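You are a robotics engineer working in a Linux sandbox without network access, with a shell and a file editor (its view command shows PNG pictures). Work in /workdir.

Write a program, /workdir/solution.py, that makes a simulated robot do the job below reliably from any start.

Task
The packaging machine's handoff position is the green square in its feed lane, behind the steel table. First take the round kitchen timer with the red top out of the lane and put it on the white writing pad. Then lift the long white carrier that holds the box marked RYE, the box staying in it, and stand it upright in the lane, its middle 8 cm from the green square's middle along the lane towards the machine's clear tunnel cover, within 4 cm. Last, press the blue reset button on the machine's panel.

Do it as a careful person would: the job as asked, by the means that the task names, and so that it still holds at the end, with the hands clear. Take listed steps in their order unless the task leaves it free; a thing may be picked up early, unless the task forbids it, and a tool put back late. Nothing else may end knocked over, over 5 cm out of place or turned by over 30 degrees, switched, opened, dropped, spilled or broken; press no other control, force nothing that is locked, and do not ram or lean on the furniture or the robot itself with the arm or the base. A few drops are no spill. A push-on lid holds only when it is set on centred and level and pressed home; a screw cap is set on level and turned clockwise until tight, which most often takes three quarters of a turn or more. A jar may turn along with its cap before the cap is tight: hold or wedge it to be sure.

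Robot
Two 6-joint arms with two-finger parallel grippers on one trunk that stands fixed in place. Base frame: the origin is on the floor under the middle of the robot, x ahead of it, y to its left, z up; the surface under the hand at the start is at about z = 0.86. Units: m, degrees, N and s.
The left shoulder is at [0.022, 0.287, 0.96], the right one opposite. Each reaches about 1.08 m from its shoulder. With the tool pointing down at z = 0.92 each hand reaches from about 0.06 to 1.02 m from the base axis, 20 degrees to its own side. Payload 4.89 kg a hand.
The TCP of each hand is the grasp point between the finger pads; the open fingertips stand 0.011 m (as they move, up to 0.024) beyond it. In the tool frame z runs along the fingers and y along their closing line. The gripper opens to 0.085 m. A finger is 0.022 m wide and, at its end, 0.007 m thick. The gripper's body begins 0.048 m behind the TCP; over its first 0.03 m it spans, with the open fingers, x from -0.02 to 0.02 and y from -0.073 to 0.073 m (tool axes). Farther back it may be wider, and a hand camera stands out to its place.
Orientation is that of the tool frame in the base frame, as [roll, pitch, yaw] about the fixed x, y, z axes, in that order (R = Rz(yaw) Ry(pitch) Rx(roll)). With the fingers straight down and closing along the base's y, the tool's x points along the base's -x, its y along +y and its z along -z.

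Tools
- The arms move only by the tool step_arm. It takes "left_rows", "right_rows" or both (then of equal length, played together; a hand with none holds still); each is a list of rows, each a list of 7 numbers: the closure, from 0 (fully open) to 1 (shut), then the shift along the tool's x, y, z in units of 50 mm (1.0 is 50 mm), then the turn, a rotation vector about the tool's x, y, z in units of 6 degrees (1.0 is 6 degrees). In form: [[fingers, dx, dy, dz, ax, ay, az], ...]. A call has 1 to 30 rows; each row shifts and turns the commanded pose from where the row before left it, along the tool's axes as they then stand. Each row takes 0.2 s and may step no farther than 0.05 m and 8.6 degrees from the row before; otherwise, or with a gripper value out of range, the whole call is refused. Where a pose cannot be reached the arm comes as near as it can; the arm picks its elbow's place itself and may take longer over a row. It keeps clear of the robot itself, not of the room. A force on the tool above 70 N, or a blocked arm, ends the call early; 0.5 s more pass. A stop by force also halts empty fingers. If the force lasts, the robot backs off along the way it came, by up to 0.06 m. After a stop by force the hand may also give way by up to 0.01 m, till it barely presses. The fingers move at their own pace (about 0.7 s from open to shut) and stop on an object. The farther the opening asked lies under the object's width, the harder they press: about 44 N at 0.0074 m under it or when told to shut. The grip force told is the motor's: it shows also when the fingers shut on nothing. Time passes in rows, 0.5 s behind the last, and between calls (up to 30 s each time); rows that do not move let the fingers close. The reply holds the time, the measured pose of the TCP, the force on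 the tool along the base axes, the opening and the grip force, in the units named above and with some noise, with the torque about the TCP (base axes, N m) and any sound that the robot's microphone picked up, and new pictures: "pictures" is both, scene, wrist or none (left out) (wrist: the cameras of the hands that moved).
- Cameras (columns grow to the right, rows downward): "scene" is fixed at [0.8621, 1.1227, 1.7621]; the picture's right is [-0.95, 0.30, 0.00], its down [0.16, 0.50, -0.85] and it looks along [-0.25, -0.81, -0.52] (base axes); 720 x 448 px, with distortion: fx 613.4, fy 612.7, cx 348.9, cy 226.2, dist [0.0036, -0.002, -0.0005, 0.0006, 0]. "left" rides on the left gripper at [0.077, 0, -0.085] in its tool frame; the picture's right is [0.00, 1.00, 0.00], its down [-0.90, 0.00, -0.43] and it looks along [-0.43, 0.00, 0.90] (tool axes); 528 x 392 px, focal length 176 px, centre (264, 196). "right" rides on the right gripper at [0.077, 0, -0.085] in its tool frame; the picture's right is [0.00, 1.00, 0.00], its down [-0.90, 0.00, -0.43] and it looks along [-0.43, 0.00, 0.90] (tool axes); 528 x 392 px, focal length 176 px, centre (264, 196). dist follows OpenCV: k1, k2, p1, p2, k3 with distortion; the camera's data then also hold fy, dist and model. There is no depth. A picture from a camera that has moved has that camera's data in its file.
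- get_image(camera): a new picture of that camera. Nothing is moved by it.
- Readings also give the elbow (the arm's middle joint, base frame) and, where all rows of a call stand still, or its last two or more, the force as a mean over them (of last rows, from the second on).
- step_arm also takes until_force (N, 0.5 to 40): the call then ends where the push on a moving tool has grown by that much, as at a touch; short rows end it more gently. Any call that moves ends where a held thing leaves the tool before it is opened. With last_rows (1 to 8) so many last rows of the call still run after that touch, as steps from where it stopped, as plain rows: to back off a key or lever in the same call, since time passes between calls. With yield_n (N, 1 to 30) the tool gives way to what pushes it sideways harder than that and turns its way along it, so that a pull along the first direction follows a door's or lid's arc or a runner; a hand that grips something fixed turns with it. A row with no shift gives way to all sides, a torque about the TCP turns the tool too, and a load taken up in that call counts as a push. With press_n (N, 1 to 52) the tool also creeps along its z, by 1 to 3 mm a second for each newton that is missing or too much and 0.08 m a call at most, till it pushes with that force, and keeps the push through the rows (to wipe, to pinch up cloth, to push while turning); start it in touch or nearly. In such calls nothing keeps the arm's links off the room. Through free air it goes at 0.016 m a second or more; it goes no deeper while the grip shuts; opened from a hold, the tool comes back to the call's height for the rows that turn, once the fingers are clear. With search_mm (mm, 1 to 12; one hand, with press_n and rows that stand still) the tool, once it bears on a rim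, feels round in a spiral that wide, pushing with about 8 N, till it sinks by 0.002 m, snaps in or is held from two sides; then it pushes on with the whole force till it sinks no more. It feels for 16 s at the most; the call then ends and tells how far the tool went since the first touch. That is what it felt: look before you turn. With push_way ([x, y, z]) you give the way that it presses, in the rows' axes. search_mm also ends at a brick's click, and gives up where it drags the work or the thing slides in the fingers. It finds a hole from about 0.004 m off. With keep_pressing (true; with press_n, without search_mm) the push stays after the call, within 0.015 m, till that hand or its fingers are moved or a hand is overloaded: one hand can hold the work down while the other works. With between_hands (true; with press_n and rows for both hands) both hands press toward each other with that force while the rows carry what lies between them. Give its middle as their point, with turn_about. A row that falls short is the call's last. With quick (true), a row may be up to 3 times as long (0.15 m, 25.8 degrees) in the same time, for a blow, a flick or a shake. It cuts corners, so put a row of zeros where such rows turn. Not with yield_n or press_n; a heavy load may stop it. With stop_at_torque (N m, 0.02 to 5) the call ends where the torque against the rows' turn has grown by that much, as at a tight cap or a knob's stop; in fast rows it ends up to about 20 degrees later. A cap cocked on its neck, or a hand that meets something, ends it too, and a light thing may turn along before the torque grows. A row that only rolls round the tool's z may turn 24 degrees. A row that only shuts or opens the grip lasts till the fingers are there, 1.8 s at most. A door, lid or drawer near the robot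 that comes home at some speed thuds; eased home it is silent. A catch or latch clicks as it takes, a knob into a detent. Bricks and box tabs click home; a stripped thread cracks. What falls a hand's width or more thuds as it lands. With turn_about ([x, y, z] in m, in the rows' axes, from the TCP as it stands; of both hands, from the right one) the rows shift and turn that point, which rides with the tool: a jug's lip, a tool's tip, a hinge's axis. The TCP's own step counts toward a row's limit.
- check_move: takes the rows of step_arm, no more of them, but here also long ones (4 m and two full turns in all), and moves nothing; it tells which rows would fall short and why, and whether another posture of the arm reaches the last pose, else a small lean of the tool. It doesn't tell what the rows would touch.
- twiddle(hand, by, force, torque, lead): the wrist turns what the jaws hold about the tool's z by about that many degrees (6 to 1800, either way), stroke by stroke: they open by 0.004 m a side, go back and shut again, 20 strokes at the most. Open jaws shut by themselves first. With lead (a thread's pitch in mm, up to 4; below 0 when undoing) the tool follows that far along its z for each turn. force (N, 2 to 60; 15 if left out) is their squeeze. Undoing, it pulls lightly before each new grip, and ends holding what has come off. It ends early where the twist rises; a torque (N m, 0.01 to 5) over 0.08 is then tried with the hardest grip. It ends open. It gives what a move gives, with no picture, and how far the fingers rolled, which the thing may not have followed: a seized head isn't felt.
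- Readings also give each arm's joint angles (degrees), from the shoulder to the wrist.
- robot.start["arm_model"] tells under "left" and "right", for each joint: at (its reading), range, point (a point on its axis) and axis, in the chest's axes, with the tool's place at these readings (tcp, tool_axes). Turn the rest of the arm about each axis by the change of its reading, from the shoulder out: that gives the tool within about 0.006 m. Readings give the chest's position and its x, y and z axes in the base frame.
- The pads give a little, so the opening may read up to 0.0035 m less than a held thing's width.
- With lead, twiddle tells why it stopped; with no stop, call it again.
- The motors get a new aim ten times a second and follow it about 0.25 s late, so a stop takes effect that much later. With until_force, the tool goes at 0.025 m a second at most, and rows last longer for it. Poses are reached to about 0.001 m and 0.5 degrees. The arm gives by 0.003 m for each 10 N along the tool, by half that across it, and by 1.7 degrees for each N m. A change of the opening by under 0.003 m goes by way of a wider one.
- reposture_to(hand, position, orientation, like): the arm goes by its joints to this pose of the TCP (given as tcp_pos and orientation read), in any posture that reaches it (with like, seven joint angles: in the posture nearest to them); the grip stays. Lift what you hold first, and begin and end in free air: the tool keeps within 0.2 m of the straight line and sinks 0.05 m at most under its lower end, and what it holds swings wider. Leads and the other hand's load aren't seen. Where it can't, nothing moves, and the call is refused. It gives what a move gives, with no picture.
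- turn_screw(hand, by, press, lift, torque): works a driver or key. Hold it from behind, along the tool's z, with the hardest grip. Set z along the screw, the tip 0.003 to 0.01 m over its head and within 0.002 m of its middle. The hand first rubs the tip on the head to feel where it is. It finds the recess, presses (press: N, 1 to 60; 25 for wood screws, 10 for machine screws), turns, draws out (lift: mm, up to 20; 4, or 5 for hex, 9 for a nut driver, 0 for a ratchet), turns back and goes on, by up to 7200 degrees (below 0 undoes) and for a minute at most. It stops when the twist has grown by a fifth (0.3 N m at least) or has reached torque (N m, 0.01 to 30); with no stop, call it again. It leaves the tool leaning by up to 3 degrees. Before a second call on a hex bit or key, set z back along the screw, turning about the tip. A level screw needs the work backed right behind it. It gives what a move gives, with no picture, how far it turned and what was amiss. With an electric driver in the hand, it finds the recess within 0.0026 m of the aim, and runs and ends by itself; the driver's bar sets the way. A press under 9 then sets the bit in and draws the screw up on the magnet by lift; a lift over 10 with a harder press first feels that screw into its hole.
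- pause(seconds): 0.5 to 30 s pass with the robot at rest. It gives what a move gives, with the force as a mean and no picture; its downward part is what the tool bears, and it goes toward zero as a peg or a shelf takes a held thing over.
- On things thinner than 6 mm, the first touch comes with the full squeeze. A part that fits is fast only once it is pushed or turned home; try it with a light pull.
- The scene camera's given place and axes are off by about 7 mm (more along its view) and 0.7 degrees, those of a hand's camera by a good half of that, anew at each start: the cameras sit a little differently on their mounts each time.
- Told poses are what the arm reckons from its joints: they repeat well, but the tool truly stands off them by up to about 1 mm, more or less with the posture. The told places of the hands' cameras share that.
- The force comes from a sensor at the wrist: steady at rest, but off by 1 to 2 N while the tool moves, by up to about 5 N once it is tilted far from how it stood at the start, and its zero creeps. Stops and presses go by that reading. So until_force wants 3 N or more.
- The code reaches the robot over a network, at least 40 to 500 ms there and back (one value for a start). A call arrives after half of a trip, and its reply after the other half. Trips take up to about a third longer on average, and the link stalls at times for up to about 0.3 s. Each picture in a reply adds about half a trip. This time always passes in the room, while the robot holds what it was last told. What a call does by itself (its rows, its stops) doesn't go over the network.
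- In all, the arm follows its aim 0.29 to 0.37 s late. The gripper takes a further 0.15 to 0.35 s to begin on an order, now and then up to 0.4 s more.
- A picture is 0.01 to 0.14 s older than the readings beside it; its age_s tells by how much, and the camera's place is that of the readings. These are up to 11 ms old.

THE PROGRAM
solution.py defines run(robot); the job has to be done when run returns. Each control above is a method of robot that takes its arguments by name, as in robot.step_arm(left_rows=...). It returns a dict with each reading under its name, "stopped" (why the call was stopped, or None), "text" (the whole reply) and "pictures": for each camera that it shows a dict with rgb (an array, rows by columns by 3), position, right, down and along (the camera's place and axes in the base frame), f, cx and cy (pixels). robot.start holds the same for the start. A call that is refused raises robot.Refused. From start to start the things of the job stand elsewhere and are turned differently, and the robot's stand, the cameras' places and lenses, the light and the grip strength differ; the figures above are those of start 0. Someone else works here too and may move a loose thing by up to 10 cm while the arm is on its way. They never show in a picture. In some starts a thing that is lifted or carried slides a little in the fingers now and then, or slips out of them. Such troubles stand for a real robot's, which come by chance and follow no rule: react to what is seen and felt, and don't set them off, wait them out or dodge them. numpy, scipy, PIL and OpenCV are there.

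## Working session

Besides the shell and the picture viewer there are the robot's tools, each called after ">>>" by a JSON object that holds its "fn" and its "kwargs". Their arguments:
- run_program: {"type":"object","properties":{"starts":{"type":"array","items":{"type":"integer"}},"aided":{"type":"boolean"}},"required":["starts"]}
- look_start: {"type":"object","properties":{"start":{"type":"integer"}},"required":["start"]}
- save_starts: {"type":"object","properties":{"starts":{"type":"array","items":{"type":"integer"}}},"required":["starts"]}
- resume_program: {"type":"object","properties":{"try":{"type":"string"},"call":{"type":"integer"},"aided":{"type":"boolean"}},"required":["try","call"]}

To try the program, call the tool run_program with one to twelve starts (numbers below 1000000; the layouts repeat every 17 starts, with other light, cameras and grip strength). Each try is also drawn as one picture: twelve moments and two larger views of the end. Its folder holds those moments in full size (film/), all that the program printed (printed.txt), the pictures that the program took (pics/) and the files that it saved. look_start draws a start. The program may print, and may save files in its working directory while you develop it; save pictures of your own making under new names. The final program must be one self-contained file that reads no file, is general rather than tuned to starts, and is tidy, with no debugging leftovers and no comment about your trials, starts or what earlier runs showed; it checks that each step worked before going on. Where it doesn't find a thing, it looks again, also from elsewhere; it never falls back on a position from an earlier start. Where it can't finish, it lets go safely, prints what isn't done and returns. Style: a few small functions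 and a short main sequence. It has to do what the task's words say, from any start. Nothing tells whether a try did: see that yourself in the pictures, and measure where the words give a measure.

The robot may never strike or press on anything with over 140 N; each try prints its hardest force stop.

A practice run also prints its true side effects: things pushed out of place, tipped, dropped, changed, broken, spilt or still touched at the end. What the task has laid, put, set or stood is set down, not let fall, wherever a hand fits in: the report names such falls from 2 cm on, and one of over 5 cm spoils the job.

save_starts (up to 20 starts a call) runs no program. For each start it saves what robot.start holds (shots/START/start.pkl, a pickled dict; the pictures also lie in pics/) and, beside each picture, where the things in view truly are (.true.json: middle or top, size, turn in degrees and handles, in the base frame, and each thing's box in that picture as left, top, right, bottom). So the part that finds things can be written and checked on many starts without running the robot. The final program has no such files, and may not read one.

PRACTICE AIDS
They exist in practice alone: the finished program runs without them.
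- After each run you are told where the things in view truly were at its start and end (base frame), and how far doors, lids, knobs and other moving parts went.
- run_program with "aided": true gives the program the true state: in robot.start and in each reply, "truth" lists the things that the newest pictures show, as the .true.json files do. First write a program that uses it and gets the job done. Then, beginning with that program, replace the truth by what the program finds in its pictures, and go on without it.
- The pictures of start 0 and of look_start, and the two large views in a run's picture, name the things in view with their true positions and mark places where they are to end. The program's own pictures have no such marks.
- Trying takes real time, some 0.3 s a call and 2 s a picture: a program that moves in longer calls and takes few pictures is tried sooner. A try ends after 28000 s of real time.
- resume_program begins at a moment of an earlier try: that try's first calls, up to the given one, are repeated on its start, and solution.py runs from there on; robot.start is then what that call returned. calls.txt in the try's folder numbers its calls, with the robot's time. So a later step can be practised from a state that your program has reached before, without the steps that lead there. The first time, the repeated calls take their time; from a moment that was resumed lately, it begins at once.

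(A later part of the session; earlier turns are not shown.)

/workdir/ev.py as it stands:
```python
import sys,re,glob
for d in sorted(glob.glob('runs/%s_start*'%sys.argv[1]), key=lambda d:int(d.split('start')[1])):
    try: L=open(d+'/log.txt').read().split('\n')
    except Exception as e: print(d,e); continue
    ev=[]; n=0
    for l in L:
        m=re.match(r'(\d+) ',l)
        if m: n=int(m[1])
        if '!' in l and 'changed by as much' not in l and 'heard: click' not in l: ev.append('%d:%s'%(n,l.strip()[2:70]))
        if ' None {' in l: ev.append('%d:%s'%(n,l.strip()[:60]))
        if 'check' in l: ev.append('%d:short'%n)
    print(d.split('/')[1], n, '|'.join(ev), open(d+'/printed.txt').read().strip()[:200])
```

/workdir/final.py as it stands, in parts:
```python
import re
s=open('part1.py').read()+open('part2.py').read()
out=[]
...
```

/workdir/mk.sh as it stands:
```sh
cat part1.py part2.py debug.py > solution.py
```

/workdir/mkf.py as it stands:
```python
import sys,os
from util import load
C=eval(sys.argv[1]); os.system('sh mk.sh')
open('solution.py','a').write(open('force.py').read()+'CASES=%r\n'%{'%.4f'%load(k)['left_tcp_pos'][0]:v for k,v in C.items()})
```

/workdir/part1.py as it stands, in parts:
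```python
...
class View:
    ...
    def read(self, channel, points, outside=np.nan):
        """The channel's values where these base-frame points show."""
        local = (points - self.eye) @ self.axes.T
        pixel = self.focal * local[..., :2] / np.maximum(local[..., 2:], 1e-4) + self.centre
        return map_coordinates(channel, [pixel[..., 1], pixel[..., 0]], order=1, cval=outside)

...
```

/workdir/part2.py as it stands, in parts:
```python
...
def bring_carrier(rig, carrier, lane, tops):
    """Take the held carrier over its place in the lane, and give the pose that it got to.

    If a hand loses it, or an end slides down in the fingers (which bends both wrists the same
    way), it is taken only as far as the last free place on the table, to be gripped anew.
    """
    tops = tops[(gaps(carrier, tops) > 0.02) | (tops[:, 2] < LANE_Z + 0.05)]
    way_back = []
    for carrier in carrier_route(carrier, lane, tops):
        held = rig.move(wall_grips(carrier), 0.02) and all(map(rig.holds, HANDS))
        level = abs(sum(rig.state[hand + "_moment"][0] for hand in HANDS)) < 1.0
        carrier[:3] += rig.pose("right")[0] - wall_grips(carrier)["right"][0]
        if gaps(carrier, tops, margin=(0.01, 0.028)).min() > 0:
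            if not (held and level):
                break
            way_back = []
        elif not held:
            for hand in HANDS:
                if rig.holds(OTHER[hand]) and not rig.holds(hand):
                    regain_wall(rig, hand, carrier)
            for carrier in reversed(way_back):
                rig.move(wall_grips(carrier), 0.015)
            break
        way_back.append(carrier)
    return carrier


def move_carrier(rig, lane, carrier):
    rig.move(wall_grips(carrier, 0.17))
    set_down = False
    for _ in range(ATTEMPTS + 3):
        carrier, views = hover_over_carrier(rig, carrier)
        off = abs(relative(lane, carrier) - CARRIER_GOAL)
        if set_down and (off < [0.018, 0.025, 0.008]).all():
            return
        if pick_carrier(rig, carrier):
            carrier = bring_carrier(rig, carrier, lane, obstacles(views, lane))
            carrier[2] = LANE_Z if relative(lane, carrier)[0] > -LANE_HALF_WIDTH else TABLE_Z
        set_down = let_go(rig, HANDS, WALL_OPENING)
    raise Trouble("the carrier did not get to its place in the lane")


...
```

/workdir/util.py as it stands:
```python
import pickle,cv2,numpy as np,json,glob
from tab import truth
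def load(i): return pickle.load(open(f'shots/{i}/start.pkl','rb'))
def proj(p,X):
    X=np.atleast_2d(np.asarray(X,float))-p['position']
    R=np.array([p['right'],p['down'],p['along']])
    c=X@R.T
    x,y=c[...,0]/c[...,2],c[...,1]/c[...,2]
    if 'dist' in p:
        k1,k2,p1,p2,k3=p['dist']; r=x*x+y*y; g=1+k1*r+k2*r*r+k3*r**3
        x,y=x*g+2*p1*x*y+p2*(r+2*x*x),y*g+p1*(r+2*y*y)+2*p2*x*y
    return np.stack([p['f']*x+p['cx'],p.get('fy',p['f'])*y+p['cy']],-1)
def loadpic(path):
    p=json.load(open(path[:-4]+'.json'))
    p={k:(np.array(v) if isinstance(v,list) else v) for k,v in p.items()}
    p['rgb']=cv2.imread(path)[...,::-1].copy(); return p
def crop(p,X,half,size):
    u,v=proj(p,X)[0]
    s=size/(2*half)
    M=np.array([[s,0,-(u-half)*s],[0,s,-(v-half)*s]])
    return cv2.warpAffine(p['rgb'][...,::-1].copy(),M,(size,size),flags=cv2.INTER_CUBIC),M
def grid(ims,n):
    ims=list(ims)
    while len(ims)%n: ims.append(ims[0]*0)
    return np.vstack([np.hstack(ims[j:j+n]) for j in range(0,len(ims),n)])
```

>>> {"fn": "run_program", "kwargs": {"starts": [21,24,25,26,27], "aided": true}}

```text
start 21: the program ran to its end; ended at 218 s after 94 calls; force stops 0; side effects: none; picture: runs/018_start21/film.png
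truly, at the start (base frame, m): kitchen timer middle [0.885, -0.289, 0.917], turned -48.0 degrees; writing pad middle [0.421, 0.165, 0.864], turned 31.0 degrees; walled loaf carrier middle [0.545, -0.271, 0.929], turned 0.0 degrees; packaging machine handoff position top [0.88, -0.27, 0.9], turned -90.0 degrees; packaging machine reset button middle [1.054, -0.03, 1.04], slid to -0.0 (shut 0.0, open 0.004); small white bread box middle [0.62, 0.09, 0.915], turned -92.0 degrees; small rye bread box middle [0.55, -0.27, 0.92], turned -90.0 degrees; bread block middle [0.6, -0.6, 0.919]
truly, at the end (base frame, m): kitchen timer middle [0.42, 0.163, 0.885], turned -27.0 degrees; writing pad middle [0.421, 0.165, 0.864], turned 31.0 degrees; walled loaf carrier middle [0.88, -0.192, 0.969], turned 0.0 degrees; packaging machine handoff position top [0.88, -0.27, 0.9], turned -90.0 degrees; packaging machine reset button middle [1.054, -0.03, 1.04], slid to -0.0 (shut 0.0, open 0.004); bread block middle [0.6, -0.6, 0.919]; tunnel guard lid middle [0.753, 0.55, 1.039], turned to -0.0 degrees (shut 0.0, open 195.0)
truly, parts that move: packaging machine reset button slides from 0 (shut) to 4 (open) mm: -0 at the start, -0 to 3.5 on the way, -0 at the end; tunnel guard lid turns from 0 (shut) to 195 (open) degrees: -0 at the start, -0 to -0 on the way, -0 at the end; dial turns from 0 (shut) to 355 (open) degrees: 0 at the start, 0 to 0 on the way, -0 at the end; packaging machine emergency stop slides from 0 (shut) to 8 (open) mm: 0 at the start, 0 to 0 on the way, 0 at the end; feed pusher slides from 0 (shut) to 1280 (open) mm: 0 at the start, 0 to 0 on the way, 0 at the end; packaging machine start button slides from 0 (shut) to 4 (open) mm: -0 at the start, -0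 to -0 on the way, -0 at the end; packaging machine stop button slides from 0 (shut) to 4 (open) mm: -0 at the start, -0 to -0 on the way, -0 at the end; counter clear button slides from 0 (shut) to 4 (open) mm: -0 at the start, -0 to -0 on the way, -0 at the end

start 24: the program ran to its end; ended at 241 s after 115 calls; force stops 0; side effects: none; picture: runs/018_start24/film.png
truly, at the start (base frame, m): kitchen timer middle [0.847, -0.27, 0.917], turned -120.0 degrees; writing pad middle [0.356, 0.125, 0.864], turned -98.0 degrees; walled loaf carrier middle [0.545, -0.184, 0.929], turned 0.0 degrees; packaging machine handoff position top [0.88, -0.22, 0.9], turned -90.0 degrees; packaging machine reset button middle [1.054, 0.02, 1.04], slid to -0.0 (shut 0.0, open 0.004); small white bread box middle [0.62, 0.178, 0.915], turned -92.0 degrees; small rye bread box middle [0.55, -0.182, 0.92], turned -90.0 degrees
truly, at the end (base frame, m): kitchen timer middle [0.357, 0.122, 0.885], turned -45.0 degrees; writing pad middle [0.356, 0.125, 0.864], turned -98.0 degrees; walled loaf carrier middle [0.876, -0.144, 0.969], turned 0.0 degrees; packaging machine reset button middle [1.054, 0.02, 1.04], slid to -0.0 (shut 0.0, open 0.004); bread block middle [0.6, -0.55, 0.919]; tunnel guard lid middle [0.753, 0.6, 1.039], turned to -0.0 degrees (shut 0.0, open 195.0)
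truly, parts that move: packaging machine reset button slides from 0 (shut) to 4 (open) mm: -0 at the start, -0 to 3.3 on the way, -0 at the end; tunnel guard lid turns from 0 (shut) to 195 (open) degrees: -0 at the start, -0 to -0 on the way, -0 at the end; tool drawer slides from 0 (shut) to 360 (open) mm: 0 at the start, 0 to 0 on the way, 0 at the end; dial turns from 0 (shut) to 355 (open) degrees: 0 at the start, 0 to 0 on the way, 0 at the end; packaging machine emergency stop slides from 0 (shut) to 8 (open) mm: 0 at the start, 0 to 0 on the way, 0 at the end; feed pusher slides from 0 (shut) to 1280 (open) mm: 0 at the start, 0 to 0 on the way, 0 at the end; packaging machine start button slides from 0 (shut) to 4 (open) mm: -0 at the start, -0 to -0 on the way, -0 at the end; packaging machine stop button slides from 0 (shut) to 4 (open) mm: -0 at the start, -0 to -0 on the way, -0 at the end

start 25: the program ran to its end; ended at 182 s after 95 calls; force stops 0; side effects: none; picture: runs/018_start25/film.png
truly, at the start (base frame, m): kitchen timer middle [0.864, -0.125, 0.917], turned -47.0 degrees; writing pad middle [0.367, 0.227, 0.864], turned -53.0 degrees; walled loaf carrier middle [0.631, -0.001, 0.929], turned 0.0 degrees; packaging machine handoff position top [0.88, -0.07, 0.9], turned -90.0 degrees; packaging machine reset button middle [1.054, 0.17, 1.04], slid to -0.0 (shut 0.0, open 0.004); small white bread box middle [0.706, 0.36, 0.915], turned -92.0 degrees; small rye bread box middle [0.636, 0.0, 0.92], turned -90.0 degrees
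truly, at the end (base frame, m): kitchen timer middle [0.369, 0.229, 0.885], turned -19.0 degrees; writing pad middle [0.367, 0.227, 0.864], turned -53.0 degrees; walled loaf carrier middle [0.906, 0.02, 0.985], turned -1.0 degrees; packaging machine handoff position top [0.88, -0.07, 0.9], turned -90.0 degrees; packaging machine reset button middle [1.054, 0.17, 1.04], slid to -0.0 (shut 0.0, open 0.004); bread block middle [0.6, -0.4, 0.919]; pen middle [0.63, -0.71, 0.865], turned -6.0 degrees; small white bread box middle [0.706, 0.36, 0.915], turned -92.0 degrees; dial middle [0.369, 0.229, 0.916], turned to 0.2 degrees (shut 0.0, open 355.0)
truly, parts that move: packaging machine reset button slides from 0 (shut) to 4 (open) mm: -0 at the start, -0 to 3.5 on the way, -0 at the end; tunnel guard lid turns from 0 (shut) to 195 (open) degrees: -0 at the start, -0 to -0 on the way, -0 at the end; tool drawer slides from 0 (shut) to 360 (open) mm: 0 at the start, 0 to 0 on the way, 0 at the end; dial turns from 0 (shut) to 355 (open) degrees: 0 at the start, 0 to 0.2 on the way, 0.2 at the end; feed pusher slides from 0 (shut) to 1280 (open) mm: 0 at the start, 0 to 0 on the way, 0 at the end; packaging machine emergency stop slides from 0 (shut) to 8 (open) mm: 0 at the start, 0 to 0 on the way, 0 at the end; packaging machine start button slides from 0 (shut) to 4 (open) mm: -0 at the start, -0 to -0 on the way, -0 at the end; packaging machine stop button slides from 0 (shut) to 4 (open) mm: -0 at the start, -0 to -0 on the way, -0 at the end

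start 26: the program ran to its end; ended at 292 s after 128 calls; force stops 0; side effects: none; picture: runs/018_start26/film.png
truly, at the start (base frame, m): kitchen timer middle [0.898, -0.376, 0.917], turned -61.0 degrees; writing pad middle [0.33, 0.114, 0.864], turned -164.0 degrees; walled loaf carrier middle [0.456, -0.251, 0.929], turned 0.0 degrees; packaging machine handoff position top [0.88, -0.32, 0.9], turned -90.0 degrees; packaging machine reset button middle [1.054, -0.08, 1.04], slid to -0.0 (shut 0.0, open 0.004); small white bread box middle [0.531, 0.11, 0.915], turned -92.0 degrees; small rye bread box middle [0.461, -0.25, 0.92], turned -90.0 degrees
truly, at the end (base frame, m): kitchen timer middle [0.333, 0.113, 0.885], turned -22.0 degrees; writing pad middle [0.33, 0.114, 0.864], turned -164.0 degrees; walled loaf carrier middle [0.879, -0.243, 0.969], turned 0.0 degrees; packaging machine reset button middle [1.054, -0.08, 1.04], slid to -0.0 (shut 0.0, open 0.004); bread block middle [0.6, -0.65, 0.919]; tunnel guard lid middle [0.753, 0.5, 1.039], turned to -0.0 degrees (shut 0.0, open 195.0)
truly, parts that move: packaging machine reset button slides from 0 (shut) to 4 (open) mm: -0 at the start, -0 to 3.4 on the way, -0 at the end; tunnel guard lid turns from 0 (shut) to 195 (open) degrees: -0 at the start, -0 to -0 on the way, -0 at the end; dial turns from 0 (shut) to 355 (open) degrees: 0 at the start, 0 to 1.4 on the way, 1 at the end; feed pusher slides from 0 (shut) to 1280 (open) mm: 0 at the start, 0 to 0 on the way, 0 at the end; packaging machine emergency stop slides from 0 (shut) to 8 (open) mm: 0 at the start, 0 to 0 on the way, 0 at the end; packaging machine start button slides from 0 (shut) to 4 (open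) mm: -0 at the start, -0 to -0 on the way, -0 at the end; packaging machine stop button slides from 0 (shut) to 4 (open) mm: -0 at the start, -0 to -0 on the way, -0 at the end; counter clear button slides from 0 (shut) to 4 (open) mm: -0 at the start, -0 to -0 on the way, -0 at the end

start 27: the program ran to its end; ended at 236 s after 136 calls; force stops 0; side effects: none; picture: runs/018_start27/film.png
truly, at the start (base frame, m): kitchen timer middle [0.913, -0.193, 0.917], turned 76.0 degrees; writing pad middle [0.302, -0.094, 0.864], turned 137.0 degrees; walled loaf carrier middle [0.545, -0.252, 0.929], turned 0.0 degrees; packaging machine handoff position top [0.88, -0.27, 0.9], turned -90.0 degrees; packaging machine reset button middle [1.054, -0.03, 1.04], slid to -0.0 (shut 0.0, open 0.004); small white bread box middle [0.62, 0.109, 0.915], turned -92.0 degrees; small rye bread box middle [0.55, -0.251, 0.92], turned -90.0 degrees; bread block middle [0.6, -0.6, 0.919]
truly, at the end (base frame, m): kitchen timer middle [0.3, -0.093, 0.885], turned -145.0 degrees; writing pad middle [0.302, -0.094, 0.864], turned 137.0 degrees; walled loaf carrier middle [0.875, -0.19, 0.969], turned 0.0 degrees; packaging machine handoff position top [0.88, -0.27, 0.9], turned -90.0 degrees; packaging machine reset button middle [1.054, -0.03, 1.04], slid to -0.0 (shut 0.0, open 0.004); bread block middle [0.6, -0.6, 0.919]; tunnel guard lid middle [0.753, 0.55, 1.039], turned to -0.0 degrees (shut 0.0, open 195.0)
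truly, parts that move: packaging machine reset button slides from 0 (shut) to 4 (open) mm: -0 at the start, -0 to 3.6 on the way, -0 at the end; tunnel guard lid turns from 0 (shut) to 195 (open) degrees: -0 at the start, -0 to -0 on the way, -0 at the end; tool drawer slides from 0 (shut) to 360 (open) mm: 0 at the start, 0 to 0 on the way, 0 at the end; dial turns from 0 (shut) to 355 (open) degrees: 0 at the start, 0 to 0 on the way, 0 at the end; packaging machine emergency stop slides from 0 (shut) to 8 (open) mm: 0 at the start, 0 to 0 on the way, 0 at the end; feed pusher slides from 0 (shut) to 1280 (open) mm: 0 at the start, 0 to 0 on the way, 0 at the end; packaging machine start button slides from 0 (shut) to 4 (open) mm: -0 at the start, -0 to -0 on the way, -0 at the end; packaging machine stop button slides from 0 (shut) to 4 (open) mm: -0 at the start, -0 to -0 on the way, -0 at the end
```

```bash
cd /workdir && cat > mid.sh <<'EOF'
grep -v "get_image\|rye bread" runs/$1/log.txt | sed -E 's/  +/ /g; s/walled loaf //; s/the force on the tool changed.*/touch/; s/\[ /[/g' | awk -v a=$2 -v b=$3 '$1 ~ /^[0-9]+$/ {n=$1} n>=a && n<=b' | cut -c1-125
EOF
sh mid.sh 018_start25 46 83; ls runs/018_start25/film
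```

```text
46 76.0 l [0.6287, 0.2014, 0.9903] [-180 30 180] F [-0.3, -0.6, -5.8] M [0.18, 0.3, 0.01] w 0.008 31.6
46 76.0 r [0.6269, -0.1724, 1.0024] [180 15 180] F [1.0, -1.1, -4.3] M [0.09, -0.14, -0.21] w 0.008 31.7
 TRUE carrier [0.632, 0.012, 0.964] 0.0 0
47 77.6 l [0.6896, 0.201, 0.9908] [180 30 180] F [-0.8, -0.2, -5.2] M [0.18, 0.26, -0.17] w 0.008 32.4
47 77.6 r [0.6871, -0.1726, 1.0035] [-180 15 180] F [0.2, -1.2, -4.1] M [0.02, -0.23, -0.32] w 0.008 31.9
 TRUE carrier [0.692, 0.012, 0.965] -1.0 1
48 79.3 l [0.689, 0.2016, 1.0692] [180 30 180] F [0.3, -2.3, -5.7] M [0.12, 0.22, 0.04] w 0.008 32.2
48 79.3 r [0.687, -0.1724, 1.0821] [180 15 180] F [0.8, 1.7, -4.4] M [0.06, -0.03, -0.21] w 0.008 31.8
 TRUE carrier [0.692, 0.012, 1.043] 0.0 0
49 82.6 l [0.8785, 0.2016, 1.0698] [-180 30 180] F [0.8, -0.4, 0.4] M [0.03, 0.19, 0.04] w 0.0156 0.0
49 82.6 r [0.8746, -0.1749, 1.0842] [-179 15 -180] F [-0.3, -0.1, -9.8] M [-1.51, -0.07, -0.05] w 0.0163 29.5
 TRUE carrier [0.877, -0.001, 1.007] 0.0 12
50 84.7 l [0.8788, 0.2015, 1.0697] [-180 30 180] F [0.6, -0.3, 0.3] M [0.01, 0.17, 0.02] w 0.0 25.5
51 86.7 l [0.8786, 0.2006, 1.0701] [-180 30 180] F [0.6, -0.8, 0.2] M [0.07, 0.15, 0.06] w 0.0448 0.0
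52 91.6 l [0.8645, 0.1772, 0.9854] [-163 29 -170] F [0.8, -1.2, 0.4] M [0.11, 0.19, 0.06] w 0.0448 0.1
 ! stopped in row 21 (left hand): touch
53 92.7 l [0.864, 0.1778, 0.9902] [-163 29 -170] F [0.8, -0.5, 0.2] M [0.02, 0.2, 0.0] w 0.0448 0.0
54 94.8 l [0.8648, 0.1827, 0.9877] [-164 29 -170] F [0.8, 9.6, 0.6] M [0.96, 0.27, -0.19] w 0.0084 31.6
 TRUE carrier [0.875, -0.007, 1.008] 1.0 12
55 98.2 l [0.6889, 0.2027, 1.0663] [-180 29 180] F [1.1, 11.3, -5.9] M [0.74, 0.63, -0.02] w 0.008 32.0
55 98.2 r [0.6876, -0.1718, 1.0816] [179 15 179] F [-0.4, -12.7, -4.1] M [-0.62, -0.17, 0.06] w 0.008 32.1
 TRUE carrier [0.705, 0.013, 1.046] 0.0 33
56 104.3 l [0.6905, 0.1996, 0.9708] [-180 30 180] F [-1.2, -0.1, 0.8] M [0.1, 0.23, -0.05] w 0.008 31.7
56 104.3 r [0.6859, -0.1748, 0.9878] [179 15 179] F [0.0, 0.1, -7.8] M [-1.19, 0.03, -0.02] w 0.0084 31.6
 ! stopped in row 26 (right hand): touch
 TRUE carrier [0.705, 0.01, 0.952] -1.0 32
57 105.7 l [0.69, 0.1994, 0.9703] [-180 30 180] F [-0.5, -1.1, 0.7] M [0.1, 0.03, -0.06] w 0.008 31.8
 ! stopped in row 3 (left hand): touch
58 107.0 r [0.686, -0.1752, 0.9876] [178 15 179] F [-1.1, 1.3, -7.2] M [-1.07, -0.16, 0.07] w 0.0087 31.3
 ! stopped in row 3 (right hand): touch
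59 109.1 l [0.69, 0.1991, 0.9703] [-180 30 179] F [1.0, -0.9, -0.2] M [0.09, 0.18, 0.04] w 0.0277 0.2
59 109.1 r [0.6857, -0.1745, 0.9874] [179 16 179] F [-0.3, -0.5, 0.3] M [0.06, -0.02, 0.01] w 0.0281 0.1
60 111.0 l [0.6899, 0.1995, 1.0801] [-180 30 179] F [1.0, -1.0, -0.6] M [0.09, 0.16, 0.05] w 0.0277 0.0
60 111.0 r [0.6859, -0.1749, 1.0799] [179 16 179] F [0.2, -0.5, 0.5] M [0.05, 0.04, 0.02] w 0.0281 0.0
61 112.0 l [0.6891, 0.2012, 1.0501] [180 30 180] F [0.9, -0.6, -0.5] M [0.06, 0.11, 0.03] w 0.0277 0.0
61 112.0 r [0.687, -0.1721, 1.0628] [-180 15 179] F [-0.4, 0.0, 0.0] M [-0.01, -0.05, 0.0] w 0.0281 0.0
 find_carrier [0.6854 0.01 0.86 0. 0. -0.824 ] {'rye': [0.093, 0.291], 'carrier': [0.116, 0.286, 0.286]} ERR [-19.6 1. ]
64 116.0 l [0.6841, 0.1991, 1.0253] [180 30 179] F [0.9, -0.6, 0.2] M [0.05, 0.18, 0.04] w 0.0277 0.0
64 116.0 r [0.6784, -0.175, 1.038] [180 15 179] F [-0.3, -0.1, 1.3] M [0.0, -0.01, -0.02] w 0.0281 0.1
65 119.9 l [0.6849, 0.1991, 0.9543] [-180 30 179] F [1.2, -0.6, 0.2] M [0.04, 0.23, 0.03] w 0.0277 0.0
65 119.9 r [0.6788, -0.1742, 0.9685] [180 15 179] F [-0.2, -0.5, 1.3] M [0.05, 0.04, 0.02] w 0.0281 0.0
66 122.0 l [0.6857, 0.1988, 0.9544] [-180 30 179] F [0.5, -0.1, 0.2] M [0.08, -0.23, 0.12] w 0.008 32.7
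66 122.0 r [0.6788, -0.1746, 0.9685] [180 15 179] F [-1.4, -1.3, 2.7] M [0.06, 0.34, 0.02] w 0.008 31.9
67 123.4 l [0.6847, 0.1993, 0.9896] [-180 30 179] F [2.9, -1.1, -5.6] M [0.11, 0.23, 0.28] w 0.008 31.9
67 123.4 r [0.6784, -0.1746, 1.0028] [-180 14 179] F [-1.8, 0.1, -5.8] M [-0.03, 0.29, 0.2] w 0.008 31.7
 TRUE carrier [0.704, 0.01, 0.986] -1.0 32
68 124.5 l [0.6825, 0.2015, 0.9906] [-180 30 180] F [2.5, -1.5, -4.6] M [-0.12, 0.24, 0.3] w 0.008 31.3
68 124.5 r [0.6798, -0.1727, 1.003] [180 15 180] F [-1.8, 1.6, -5.5] M [-0.13, 0.26, 0.32] w 0.008 32.0
 TRUE carrier [0.704, 0.012, 0.986] 0.0 32
69 125.5 l [0.6826, 0.2012, 0.9905] [180 30 180] F [2.5, -2.3, -5.3] M [-0.1, 0.12, 0.37] w 0.008 31.6
69 125.5 r [0.6804, -0.1728, 1.0028] [-180 15 180] F [-2.0, 1.7, -5.3] M [-0.07, 0.34, 0.32] w 0.008 31.9
70 127.8 l [0.6826, 0.2007, 1.114] [-180 30 180] F [1.7, -3.1, -4.8] M [-0.1, 0.2, 0.21] w 0.008 32.2
70 127.8 r [0.6783, -0.1732, 1.1277] [-180 15 180] F [-1.4, 2.0, -5.4] M [-0.08, 0.27, 0.21] w 0.008 32.1
 TRUE carrier [0.703, 0.011, 1.11] 0.0 32
71 130.7 l [0.8784, 0.1982, 1.1159] [-180 30 180] F [2.6, -3.6, -4.3] M [-0.01, 0.16, 0.34] w 0.008 31.2
71 130.7 r [0.8749, -0.1756, 1.1308] [-180 15 179] F [-2.8, 1.8, -5.4] M [-0.15, 0.24, 0.46] w 0.008 31.7
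 TRUE carrier [0.9, 0.009, 1.113] 0.0 32
72 137.6 l [0.8789, 0.1993, 0.9947] [-180 30 180] F [2.1, -3.6, -4.8] M [-0.1, 0.25, 0.37] w 0.008 31.6
72 137.6 r [0.8756, -0.1749, 1.009] [-180 16 180] F [-2.2, 2.2, -6.1] M [-0.07, 0.15, 0.39] w 0.008 32.3
 TRUE carrier [0.9, 0.01, 0.991] 0.0 32
73 138.9 l [0.8791, 0.1991, 0.9943] [-180 30 180] F [2.2, -1.4, -2.2] M [-0.17, 0.45, 0.17] w 0.008 31.2
73 138.9 r [0.8752, -0.1751, 1.0086] [-180 16 180] F [0.0, 1.2, -3.6] M [-0.04, -0.02, 0.25] w 0.008 32.3
 ! stopped in row 3 (right hand): touch
74 140.3 l [0.879, 0.1991, 0.9942] [-180 30 180] F [1.1, -0.8, -2.9] M [-0.05, 0.03, 0.06] w 0.008 32.0
 ! stopped in row 3 (left hand): touch
75 141.7 r [0.8743, -0.1749, 1.0086] [-180 16 180] F [-0.2, -0.3, -4.4] M [-0.06, -0.02, 0.37] w 0.008 31.8
 ! stopped in row 3 (right hand): touch
76 144.2 l [0.8794, 0.1991, 0.9943] [-180 30 180] F [0.8, -0.7, 0.3] M [0.05, 0.17, 0.03] w 0.0277 0.0
76 144.2 r [0.8744, -0.1749, 1.0086] [-180 16 179] F [-0.6, -0.2, 0.6] M [0.0, -0.03, 0.0] w 0.0277 0.1
 TRUE carrier [0.91, 0.014, 0.985] 0.0 19
77 145.8 l [0.8781, 0.1991, 1.0799] [-180 31 180] F [0.5, -0.6, -1.0] M [0.04, 0.06, 0.03] w 0.0277 0.1
77 145.8 r [0.8748, -0.1748, 1.0795] [-180 16 179] F [-0.3, -1.0, 0.8] M [0.13, 0.0, 0.02] w 0.0277 0.1
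78 147.1 l [0.8771, 0.1978, 1.0906] [-180 30 180] F [0.7, -1.1, -0.5] M [0.12, 0.1, 0.05] w 0.0277 0.1
78 147.1 r [0.8747, -0.1756, 1.1039] [180 15 180] F [-0.3, 0.0, 0.4] M [-0.02, -0.03, -0.01] w 0.0277 0.1
 find_carrier [0.8941 0.0162 0.9 0. 0. 0.0584] {'rye': [0.258, 0.264], 'carrier': [0.201, 0.201, 0.352]} ERR [-15.9 2.2]
81 151.2 l [0.8903, 0.2056, 1.0888] [180 30 -180] F [0.8, -0.9, -0.5] M [0.09, 0.12, 0.07] w 0.0277 0.0
81 151.2 r [0.8909, -0.1686, 1.1016] [180 15 -180] F [-0.1, -0.1, 0.8] M [0.02, 0.04, 0.0] w 0.0277 0.1
 find_carrier [0.8949 0.0138 0.9 0. 0. -0.0341] {'rye': [0.237, 0.263], 'carrier': [0.189, 0.352, 0.352]} ERR [-15.1 -0.2]
00_0s.png
01_7s.png
02_24s.png
03_35s.png
04_56s.png
05_68s.png
06_85s.png
07_98s.png
08_120s.png
09_138s.png
10_169s.png
11_182s.png
```

```bash
cd /workdir && python3 - <<'EOF'
s=open('part2.py').read()
s=s.replace("for carrier in reversed(way_back):","for carrier in reversed(way_back + [carrier]):")
s=s.replace("(off < [0.018, 0.025, 0.008])","(off < [0.009, 0.02, 0.008])")
open('part2.py','w').write(s)
EOF
python3 ev.py 018; for s in 21 24 26 27; do echo $s $(grep "TRUE walled" runs/018_start$s/log.txt | awk '{print $NF}' | tr '\n' ' '); done; sh mid.sh 018_start26 48 100 | grep -v " r \[" | cut -c1-110 | head -90;  python3 mkf.py "{25:('carrier',['left'],0.868),28:('carrier',['right'],0.78),29:('carrier',['left'],0.85),30:('carrier',['right'],0.85),31:('carrier',['left'],0.785)}"
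```

```text
018_start21 94  
018_start24 115  
018_start25 95  
018_start26 128 24:heard: thud|24:stopped in row 17 (right hand): the held thing left the tool; the co 
018_start27 136 21:stopped in row 4 (right hand): the held thing left the tool; the com|35:stopped in row 4 (right hand): the held thing left the tool; the com|51:stopped in row 7 (right hand): the held thing left the tool; the com 
21 0 0 1 0 18 19 1 1 0 0 0 0 0 0
24 5 4 0 1 1 1 1 7 11 10 11 2 2 0 0 0 0 0
26 5 5 0 3 3 0 0 0 1 1 7 7 7 7 0 0 0 1 1 1 0
27 0 0 0 1 8 8 1 1 0 0 0 0 0
 ! stopped in row 24 (right hand): touch
 TRUE kitchen timer [0.333, 0.113, 0.885] -23.0 0
 find_timer [0.3359 0.1129 0.864 0. 0. 0. ] {'timer': [[0.248, 0.368, 0.36, 0.46], [0.068, 0.248, -0.0, 0.258]
 find_pad [0.3313 0.1128 0.868 0. 0. 196.1958] {'pad': [2.03, 1.45]} ERR [1.3 -1.2]
55 117.0 l [0.4517, -0.0636, 1.125] [180 30 -180] F [1.3, 1.5, 0.3] M [-0.21, 0.23, -0.13] w 0.0853 0.0
56 119.4 l [0.4522, -0.0618, 1.0497] [-180 30 -180] F [1.3, 0.9, 1.2] M [-0.13, 0.28, -0.05] w 0.0279 0.0
 find_carrier [0.456 -0.2518 0.86 0. 0. 0.0399] {'rye': [0.163, 0.252], 'carrier': [0.438, 0.438, 0.438]} ERR 
59 124.6 l [0.452, -0.0628, 1.0247] [-180 30 -180] F [1.1, 0.5, 0.8] M [-0.08, 0.24, -0.04] w 0.0279 0.0
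60 128.6 l [0.4526, -0.0631, 0.9559] [180 30 180] F [1.4, 1.3, 0.6] M [-0.18, 0.24, -0.09] w 0.0279 0.1
61 131.4 l [0.4525, -0.0629, 0.956] [180 30 180] F [1.1, 1.5, 0.7] M [-0.14, -0.16, -0.05] w 0.008 33.7
62 133.3 l [0.4522, -0.0631, 0.9907] [-179 30 -179] F [2.0, 0.6, -0.8] M [-0.53, 0.15, 0.1] w 0.0088 33.9
 TRUE carrier [0.456, -0.256, 0.946] 0.0 5
63 134.8 l [0.4511, -0.0634, 0.9907] [-178 30 -179] F [2.4, -1.7, -0.7] M [-0.69, 0.29, 0.08] w 0.0088 33.7
 ! stopped in row 3 (left hand): touch
 TRUE carrier [0.456, -0.256, 0.944] 0.0 5
64 136.6 l [0.4511, -0.0636, 0.9904] [-178 30 -178] F [2.1, 0.2, -1.5] M [-0.57, 0.02, 0.05] w 0.0084 33.5
 ! stopped in row 3 (left hand): touch
 ! stopped in row 10 (right hand): touch
 TRUE carrier [0.456, -0.253, 0.929] 0.0 0
66 142.1 l [0.4514, -0.063, 0.9907] [180 30 -180] F [1.7, 0.8, 0.2] M [-0.12, 0.28, -0.07] w 0.0275 0.1
67 144.2 l [0.4514, -0.0628, 1.0794] [180 30 -180] F [1.2, 1.1, 0.1] M [-0.15, 0.19, -0.09] w 0.0275 0.1
68 145.7 l [0.4525, -0.064, 1.0502] [180 30 180] F [1.9, 1.1, 0.5] M [-0.16, 0.29, -0.09] w 0.0275 0.1
 find_carrier [0.4562 -0.2531 0.86 0. 0. 0.1619] {'rye': [0.157, 0.246], 'carrier': [0.437, 0.437, 0.437]} ERR
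71 150.9 l [0.451, -0.0638, 1.0253] [180 30 -180] F [1.7, 1.1, 0.7] M [-0.14, 0.3, -0.08] w 0.0275 0.0
72 155.1 l [0.4519, -0.0637, 0.9544] [-180 30 -180] F [1.7, 0.8, 1.4] M [-0.12, 0.34, -0.06] w 0.0275 0.1
73 157.5 l [0.4519, -0.0635, 0.9545] [-180 30 -180] F [1.2, 2.7, 1.9] M [-0.02, 0.64, -0.2] w 0.008 33.7
74 159.3 l [0.4521, -0.0631, 0.986] [178 30 179] F [1.3, 5.7, -10.1] M [0.86, 0.24, -0.09] w 0.0084 34.0
 TRUE carrier [0.456, -0.251, 0.949] 0.0 3
75 161.4 l [0.4532, -0.0629, 0.9728] [178 30 179] F [1.6, 2.0, -7.1] M [-0.01, 0.37, -0.14] w 0.008 34.0
 ! stopped in row 5 (right hand): touch
 TRUE carrier [0.457, -0.251, 0.938] 0.0 3
76 164.1 l [0.4533, -0.0631, 0.9545] [179 30 180] F [1.6, 1.7, 0.7] M [-0.48, 0.33, -0.05] w 0.008 34.0
 ! stopped in row 8 (left hand): touch
 TRUE carrier [0.457, -0.252, 0.929] 0.0 0
 ! stopped in row 3 (right hand): touch
78 168.0 l [0.4524, -0.0633, 0.9546] [179 30 -180] F [1.4, 1.5, 0.6] M [-0.21, 0.26, -0.11] w 0.0275 0.0
79 170.4 l [0.4524, -0.0631, 1.0801] [179 30 -180] F [1.1, 1.1, -0.4] M [-0.16, 0.14, -0.09] w 0.0275 0.0
80 171.8 l [0.4519, -0.0652, 1.0498] [179 30 -180] F [1.1, 0.9, 0.7] M [-0.12, 0.23, -0.07] w 0.0275 0.0
 find_carrier [0.4567 -0.2528 0.86 0. 0. 0.2492] {'rye': [0.16, 0.243], 'carrier': [0.437, 0.437, 0.437]} ERR 
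83 177.2 l [0.4519, -0.0638, 1.0249] [-180 30 -180] F [1.2, 1.2, 0.7] M [-0.17, 0.23, -0.09] w 0.0275 0.0
84 181.4 l [0.4524, -0.064, 0.9554] [-180 30 -180] F [1.1, 1.5, 0.9] M [-0.2, 0.24, -0.11] w 0.0275 0.1
85 183.8 l [0.4522, -0.0634, 0.9555] [-180 30 -180] F [0.6, 5.2, 1.5] M [-0.18, 0.44, -0.1] w 0.008 33.1
86 185.6 l [0.4526, -0.0636, 0.988] [180 30 -180] F [1.7, 5.4, -5.6] M [-0.05, 0.2, -0.06] w 0.008 33.4
 TRUE carrier [0.457, -0.253, 0.962] 0.0 0
87 187.0 l [0.4515, -0.0533, 0.9894] [180 30 -180] F [0.8, 5.0, -4.8] M [-0.11, 0.07, -0.01] w 0.008 33.4
 TRUE carrier [0.456, -0.243, 0.963] 0.0 0
88 190.6 l [0.6856, -0.0519, 0.9899] [-180 30 -180] F [0.7, 6.5, -4.3] M [-0.36, 0.12, -0.11] w 0.008 34.5
 TRUE carrier [0.689, -0.242, 0.961] 0.0 1
89 192.8 l [0.6866, -0.0531, 1.0701] [-180 30 -180] F [1.6, 5.9, -4.2] M [-0.28, 0.21, -0.06] w 0.008 33.5
 TRUE carrier [0.69, -0.243, 1.041] 0.0 1
90 195.6 l [0.8353, -0.0536, 1.0716] [176 30 178] F [0.7, 3.8, -9.5] M [1.31, 0.19, -0.15] w 0.0107 33.5
 TRUE carrier [0.842, -0.238, 1.016] 1.0 7
 TRUE carrier [0.843, -0.236, 1.016] 1.0 7
92 201.3 l [0.6873, -0.0524, 1.0714] [180 30 180] F [1.3, 14.1, -9.4] M [1.42, 0.24, -0.11] w 0.0132 32.3
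 TRUE carrier [0.693, -0.238, 1.016] 0.0 7
93 206.1 l [0.6866, -0.0536, 1.0081] [178 30 179] F [0.9, 2.0, -8.6] M [0.92, 0.26, -0.23] w 0.0115 32.8
 ! stopped in row 18 (left hand): touch
 TRUE carrier [0.692, -0.239, 0.953] 0.0 7
94 210.1 l [0.6869, -0.0549, 0.9624] [-180 30 -180] F [1.4, -0.5, -5.6] M [-0.14, 0.12, -0.09] w 0.008 34.3
 ! stopped in row 15 (left hand): touch
 TRUE carrier [0.691, -0.245, 0.929] 0.0 0
 ! stopped in row 3 (right hand): touch
96 214.1 l [0.6874, -0.0548, 0.9632] [180 30 -180] F [1.1, 1.1, 0.5] M [-0.16, 0.21, -0.09] w 0.0275 0.0
97 216.3 l [0.6871, -0.0548, 1.0798] [180 30 -180] F [1.3, 1.3, 0.0] M [-0.19, 0.21, -0.11] w 0.0275 0.1
98 217.8 l [0.6868, -0.0534, 1.0501] [-180 30 -180] F [1.4, 1.5, 0.8] M [-0.21, 0.26, -0.11] w 0.0275 0.0
 find_carrier [0.6918 -0.2447 0.86 0. 0. 0.2495] {'rye': [0.156, 0.243], 'carrier': [0.438, 0.438, 0.438]} ERR
```

>>> {"fn": "run_program", "kwargs": {"starts": [25,28,29,30,31], "aided": true}}

```text
start 25: the program ran to its end; ended at 178 s after 90 calls; force stops 0; side effects: none; picture: runs/019_start25/film.png
truly, at the start (base frame, m): kitchen timer middle [0.864, -0.125, 0.917], turned -47.0 degrees; writing pad middle [0.367, 0.227, 0.864], turned -53.0 degrees; walled loaf carrier middle [0.631, -0.001, 0.929], turned 0.0 degrees; packaging machine handoff position top [0.88, -0.07, 0.9], turned -90.0 degrees; packaging machine reset button middle [1.054, 0.17, 1.04], slid to -0.0 (shut 0.0, open 0.004); small white bread box middle [0.706, 0.36, 0.915], turned -92.0 degrees; small rye bread box middle [0.636, 0.0, 0.92], turned -90.0 degrees
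truly, at the end (base frame, m): kitchen timer middle [0.367, 0.228, 0.885], turned -18.0 degrees; writing pad middle [0.367, 0.227, 0.864], turned -53.0 degrees; walled loaf carrier middle [0.88, 0.011, 0.969], turned 0.0 degrees; packaging machine reset button middle [1.054, 0.17, 1.04], slid to -0.0 (shut 0.0, open 0.004); bread block middle [0.6, -0.4, 0.919]; pen middle [0.63, -0.71, 0.865], turned -6.0 degrees; small white bread box middle [0.706, 0.36, 0.915], turned -92.0 degrees
truly, parts that move: packaging machine reset button slides from 0 (shut) to 4 (open) mm: -0 at the start, -0 to 3.4 on the way, -0 at the end; tunnel guard lid turns from 0 (shut) to 195 (open) degrees: -0 at the start, -0 to -0 on the way, -0 at the end; tool drawer slides from 0 (shut) to 360 (open) mm: 0 at the start, 0 to 0 on the way, 0 at the end; dial turns from 0 (shut) to 355 (open) degrees: 0 at the start, 0 to 0.4 on the way, 0.4 at the end; feed pusher slides from 0 (shut) to 1280 (open) mm: 0 at the start, 0 to 0 on the way, 0 at the end; packaging machine emergency stop slides from 0 (shut) to 8 (open) mm: 0 at the start, 0 to 0 on the way, 0 at the end; packaging machine start button slides from 0 (shut) to 4 (open) mm: -0 at the start, -0 to -0 on the way, -0 at the end; packaging machine stop button slides from 0 (shut) to 4 (open) mm: -0 at the start, -0 to -0 on the way, -0 at the end

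start 28: the program ran to its end; ended at 240 s after 135 calls; force stops 0; side effects: none; picture: runs/019_start28/film.png
truly, at the start (base frame, m): kitchen timer middle [0.904, -0.392, 0.917], turned 17.0 degrees; writing pad middle [0.341, 0.008, 0.864], turned -11.0 degrees; walled loaf carrier middle [0.545, -0.289, 0.929], turned 0.0 degrees; packaging machine handoff position top [0.88, -0.32, 0.9], turned -90.0 degrees; packaging machine reset button middle [1.054, -0.08, 1.04], slid to -0.0 (shut 0.0, open 0.004); small rye bread box middle [0.55, -0.287, 0.92], turned -90.0 degrees; small white bread box middle [0.62, 0.073, 0.915], turned -92.0 degrees; bread block middle [0.6, -0.65, 0.919]
truly, at the end (base frame, m): kitchen timer middle [0.329, 0.011, 0.885], turned 67.0 degrees; writing pad middle [0.341, 0.008, 0.864], turned -11.0 degrees; walled loaf carrier middle [0.881, -0.242, 0.969], turned 0.0 degrees; packaging machine reset button middle [1.054, -0.08, 1.04], slid to -0.0 (shut 0.0, open 0.004); bread block middle [0.6, -0.65, 0.919]
truly, parts that move: packaging machine reset button slides from 0 (shut) to 4 (open) mm: -0 at the start, -0 to 3.5 on the way, -0 at the end; tunnel guard lid turns from 0 (shut) to 195 (open) degrees: -0 at the start, -0 to -0 on the way, -0 at the end; tool drawer slides from 0 (shut) to 360 (open) mm: 0 at the start, 0 to 0 on the way, 0 at the end; dial turns from 0 (shut) to 355 (open) degrees: 0 at the start, 0 to 0.5 on the way, 0.5 at the end; packaging machine emergency stop slides from 0 (shut) to 8 (open) mm: 0 at the start, 0 to 0 on the way, 0 at the end; packaging machine start button slides from 0 (shut) to 4 (open) mm: -0 at the start, -0 to -0 on the way, -0 at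 the end; feed pusher slides from 0 (shut) to 1280 (open) mm: 0 at the start, 0 to 0 on the way, 0 at the end; packaging machine stop button slides from 0 (shut) to 4 (open) mm: -0 at the start, -0 to -0 on the way, -0 at the end

start 29: the program ran to its end; ended at 296 s after 152 calls; force stops 0; side effects: none; picture: runs/019_start29/film.png
truly, at the start (base frame, m): kitchen timer middle [0.827, -0.402, 0.917], turned -40.0 degrees; writing pad middle [0.301, 0.16, 0.864], turned -145.0 degrees; walled loaf carrier middle [0.589, -0.251, 0.929], turned 0.0 degrees; packaging machine handoff position top [0.88, -0.32, 0.9], turned -90.0 degrees; packaging machine reset button middle [1.054, -0.08, 1.04], slid to -0.0 (shut 0.0, open 0.004); small rye bread box middle [0.594, -0.25, 0.92], turned -90.0 degrees; small white bread box middle [0.664, 0.11, 0.915], turned -92.0 degrees
truly, at the end (base frame, m): kitchen timer middle [0.303, 0.159, 0.885], turned -12.0 degrees; writing pad middle [0.301, 0.16, 0.864], turned -145.0 degrees; walled loaf carrier middle [0.882, -0.241, 0.969], turned 1.0 degrees; packaging machine reset button middle [1.054, -0.08, 1.04], slid to -0.0 (shut 0.0, open 0.004); bread block middle [0.6, -0.65, 0.919]; tunnel guard lid middle [0.753, 0.5, 1.039], turned to -0.0 degrees (shut 0.0, open 195.0)
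truly, parts that move: packaging machine reset button slides from 0 (shut) to 4 (open) mm: -0 at the start, -0 to 3.5 on the way, -0 at the end; tunnel guard lid turns from 0 (shut) to 195 (open) degrees: -0 at the start, -0 to -0 on the way, -0 at the end; dial turns from 0 (shut) to 355 (open) degrees: 0 at the start, 0 to 0.2 on the way, -0 at the end; packaging machine emergency stop slides from 0 (shut) to 8 (open) mm: 0 at the start, 0 to 0 on the way, 0 at the end; feed pusher slides from 0 (shut) to 1280 (open) mm: 0 at the start, 0 to 0 on the way, 0 at the end; packaging machine start button slides from 0 (shut) to 4 (open) mm: -0 at the start, -0 to -0 on the way, -0 at the end; packaging machine stop button slides from 0 (shut) to 4 (open) mm: -0 at the start, -0 to -0 on the way, -0 at the end; counter clear button slides from 0 (shut) to 4 (open) mm: -0 at the start, -0 to -0 on the way, -0 at the end

start 30: the program ran to its end; ended at 193 s after 92 calls; force stops 0; side effects: none; picture: runs/019_start30/film.png
truly, at the start (base frame, m): kitchen timer middle [0.912, -0.311, 0.917], turned 22.0 degrees; writing pad middle [0.322, 0.043, 0.864], turned 40.0 degrees; walled loaf carrier middle [0.545, -0.145, 0.929], turned 0.0 degrees; packaging machine handoff position top [0.88, -0.27, 0.9], turned -90.0 degrees; packaging machine reset button middle [1.054, -0.03, 1.04], slid to -0.0 (shut 0.0, open 0.004); small white bread box middle [0.62, 0.216, 0.915], turned -92.0 degrees; small rye bread box middle [0.55, -0.144, 0.92], turned -90.0 degrees
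truly, at the end (base frame, m): kitchen timer middle [0.321, 0.042, 0.885], turned 43.0 degrees; writing pad middle [0.322, 0.043, 0.864], turned 40.0 degrees; walled loaf carrier middle [0.879, -0.192, 0.969], turned 0.0 degrees; packaging machine reset button middle [1.054, -0.03, 1.04], slid to -0.0 (shut 0.0, open 0.004); bread block middle [0.6, -0.6, 0.919]; tunnel guard lid middle [0.753, 0.55, 1.039], turned to -0.0 degrees (shut 0.0, open 195.0)
truly, parts that move: packaging machine reset button slides from 0 (shut) to 4 (open) mm: -0 at the start, -0 to 3.5 on the way, -0 at the end; tunnel guard lid turns from 0 (shut) to 195 (open) degrees: -0 at the start, -0 to -0 on the way, -0 at the end; tool drawer slides from 0 (shut) to 360 (open) mm: 0 at the start, 0 to 0 on the way, 0 at the end; dial turns from 0 (shut) to 355 (open) degrees: 0 at the start, 0 to 0 on the way, -0 at the end; packaging machine emergency stop slides from 0 (shut) to 8 (open) mm: 0 at the start, 0 to 0 on the way, 0 at the end; feed pusher slides from 0 (shut) to 1280 (open) mm: 0 at the start, 0 to 0 on the way, 0 at the end; packaging machine start button slides from 0 (shut) to 4 (open) mm: -0 at the start, -0 to -0 on the way, -0 at the end; packaging machine stop button slides from 0 (shut) to 4 (open) mm: -0 at the start, -0 to -0 on the way, -0 at the end

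start 31: the program ran to its end; ended at 295 s after 170 calls; force stops 0; side effects: none; picture: runs/019_start31/film.png
truly, at the start (base frame, m): kitchen timer middle [0.917, -0.27, 0.917], turned -70.0 degrees; writing pad middle [0.318, 0.069, 0.864], turned -114.0 degrees; walled loaf carrier middle [0.545, -0.151, 0.929], turned 0.0 degrees; packaging machine handoff position top [0.88, -0.27, 0.9], turned -90.0 degrees; packaging machine reset button middle [1.054, -0.03, 1.04], slid to -0.0 (shut 0.0, open 0.004); small white bread box middle [0.62, 0.21, 0.915], turned -92.0 degrees; small rye bread box middle [0.55, -0.15, 0.92], turned -90.0 degrees; bread block middle [0.6, -0.6, 0.919]
truly, at the end (base frame, m): kitchen timer middle [0.322, 0.071, 0.885], turned -130.0 degrees; writing pad middle [0.318, 0.069, 0.864], turned -114.0 degrees; walled loaf carrier middle [0.88, -0.189, 0.969], turned 0.0 degrees; packaging machine handoff position top [0.88, -0.27, 0.9], turned -90.0 degrees; packaging machine reset button middle [1.054, -0.03, 1.04], slid to -0.0 (shut 0.0, open 0.004); bread block middle [0.6, -0.6, 0.919]; tunnel guard lid middle [0.753, 0.55, 1.039], turned to -0.0 degrees (shut 0.0, open 195.0)
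truly, parts that move: packaging machine reset button slides from 0 (shut) to 4 (open) mm: -0 at the start, -0 to 3.4 on the way, -0 at the end; tunnel guard lid turns from 0 (shut) to 195 (open) degrees: -0 at the start, -0 to -0 on the way, -0 at the end; feed pusher slides from 0 (shut) to 1280 (open) mm: 0 at the start, 0 to 0 on the way, 0 at the end; dial turns from 0 (shut) to 355 (open) degrees: 0 at the start, 0 to 0.2 on the way, 0.1 at the end; packaging machine emergency stop slides from 0 (shut) to 8 (open) mm: 0 at the start, 0 to 0 on the way, 0 at the end; packaging machine start button slides from 0 (shut) to 4 (open) mm: -0 at the start, -0 to -0 on the way, -0 at the end; counter clear button slides from 0 (shut) to 4 (open) mm: -0 at the start, -0 to -0 on the way, -0 at the end; heater switch turns from -35 (shut) to 35 (open) degrees: 35 at the start, 35 to 35 on the way, 35 at the end
```

```bash
cd /workdir && python3 ev.py 019 | sed 's/stopped in row [0-9]* //g; s/the held thing left the tool; the co[m]*/LOST/g'; for s in 25 28 29 30 31; do echo $s $(grep "TRUE walled" runs/019_start$s/log.txt | awk '{print $NF}' | tr '\n' ' ') $(grep "roomy_grip" runs/019_start$s/log.txt | sed "s/.*: //; s/}//" | tr '\n' ' '); grep "TRUE small rye" runs/019_start$s/log.txt | tail -1; done
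```

```text
019_start25 90  
019_start28 135 23:(right hand): LOST 
019_start29 152  
019_start30 92  
019_start31 170 2:find_pad None {'pad': [0.94, 0.54]}|4:find_pad None {'pad': [1.72, 1.65]}|5:find_pad None {'pad': [0.95, 0.57]}|7:find_pad None {'pad': [1.75, 1.59]}|8:find_pad None {'pad': [0.94, 0.54]}|10:find_pad None {'pad': []}|11:find_pad None {'pad': [0.94, 0.57]}|13:find_pad None {'pad': [1.78, 1.64, 0.5, 0.41]}|14:find_pad None {'pad': [0.95, 0.56]}|47:heard: thud|48:(right hand): LOST|90:find_pad None {'pad': []}|91:find_pad None {'pad': [0.95, 0.6]} 
25 0 0 0 0 11 11 12 1 1 0 0 1 0 0 [-0.013, 0.021, 15.0] [-0.014, 0.022, 15.0]
         TRUE small rye bread box [0.885, 0.012, 0.96] -90.0 0
28 0 0 5 4 0 0 0 0 1 13 14 7 7 8 6 0 0 0 0 0 7 6 0 [-0.012, 0.021, 15.0] [1.014, 0.03, 40.0] [1.016, 0.03, 70.0] [-0.007, 0.03, 40.0]
         TRUE small rye bread box [0.884, -0.243, 0.96] -90.0 0
29 0 0 2 1 0 5 4 0 0 0 0 0 6 7 6 0 3 2 2 0 0 0 2 2 0 0 0 0 2 1 0 [-0.012, 0.021, 15.0] [-0.014, 0.021, 15.0] [-0.013, 0.022, 15.0]
         TRUE small rye bread box [0.887, -0.239, 0.96] -89.0 0
30 0 0 1 0 10 10 2 2 2 0 0 0 0 0 0 0 [-0.014, 0.021, 15.0] [-0.014, 0.021, 15.0]
         TRUE small rye bread box [0.884, -0.19, 0.96] -90.0 0
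31 0 1 1 1 7 7 8 3 3 2 1 7 7 7 0 0 0 0 0 [-0.014, 0.021, 15.0] [-0.014, 0.021, 15.0] [0.002, 0.055, 0.0] [0.003, 0.055, 0.0] [0.004, 0.055, -12.0] [0.001, 0.056, -12.0]
         TRUE small rye bread box [0.884, -0.186, 0.96] -90.0 0
```

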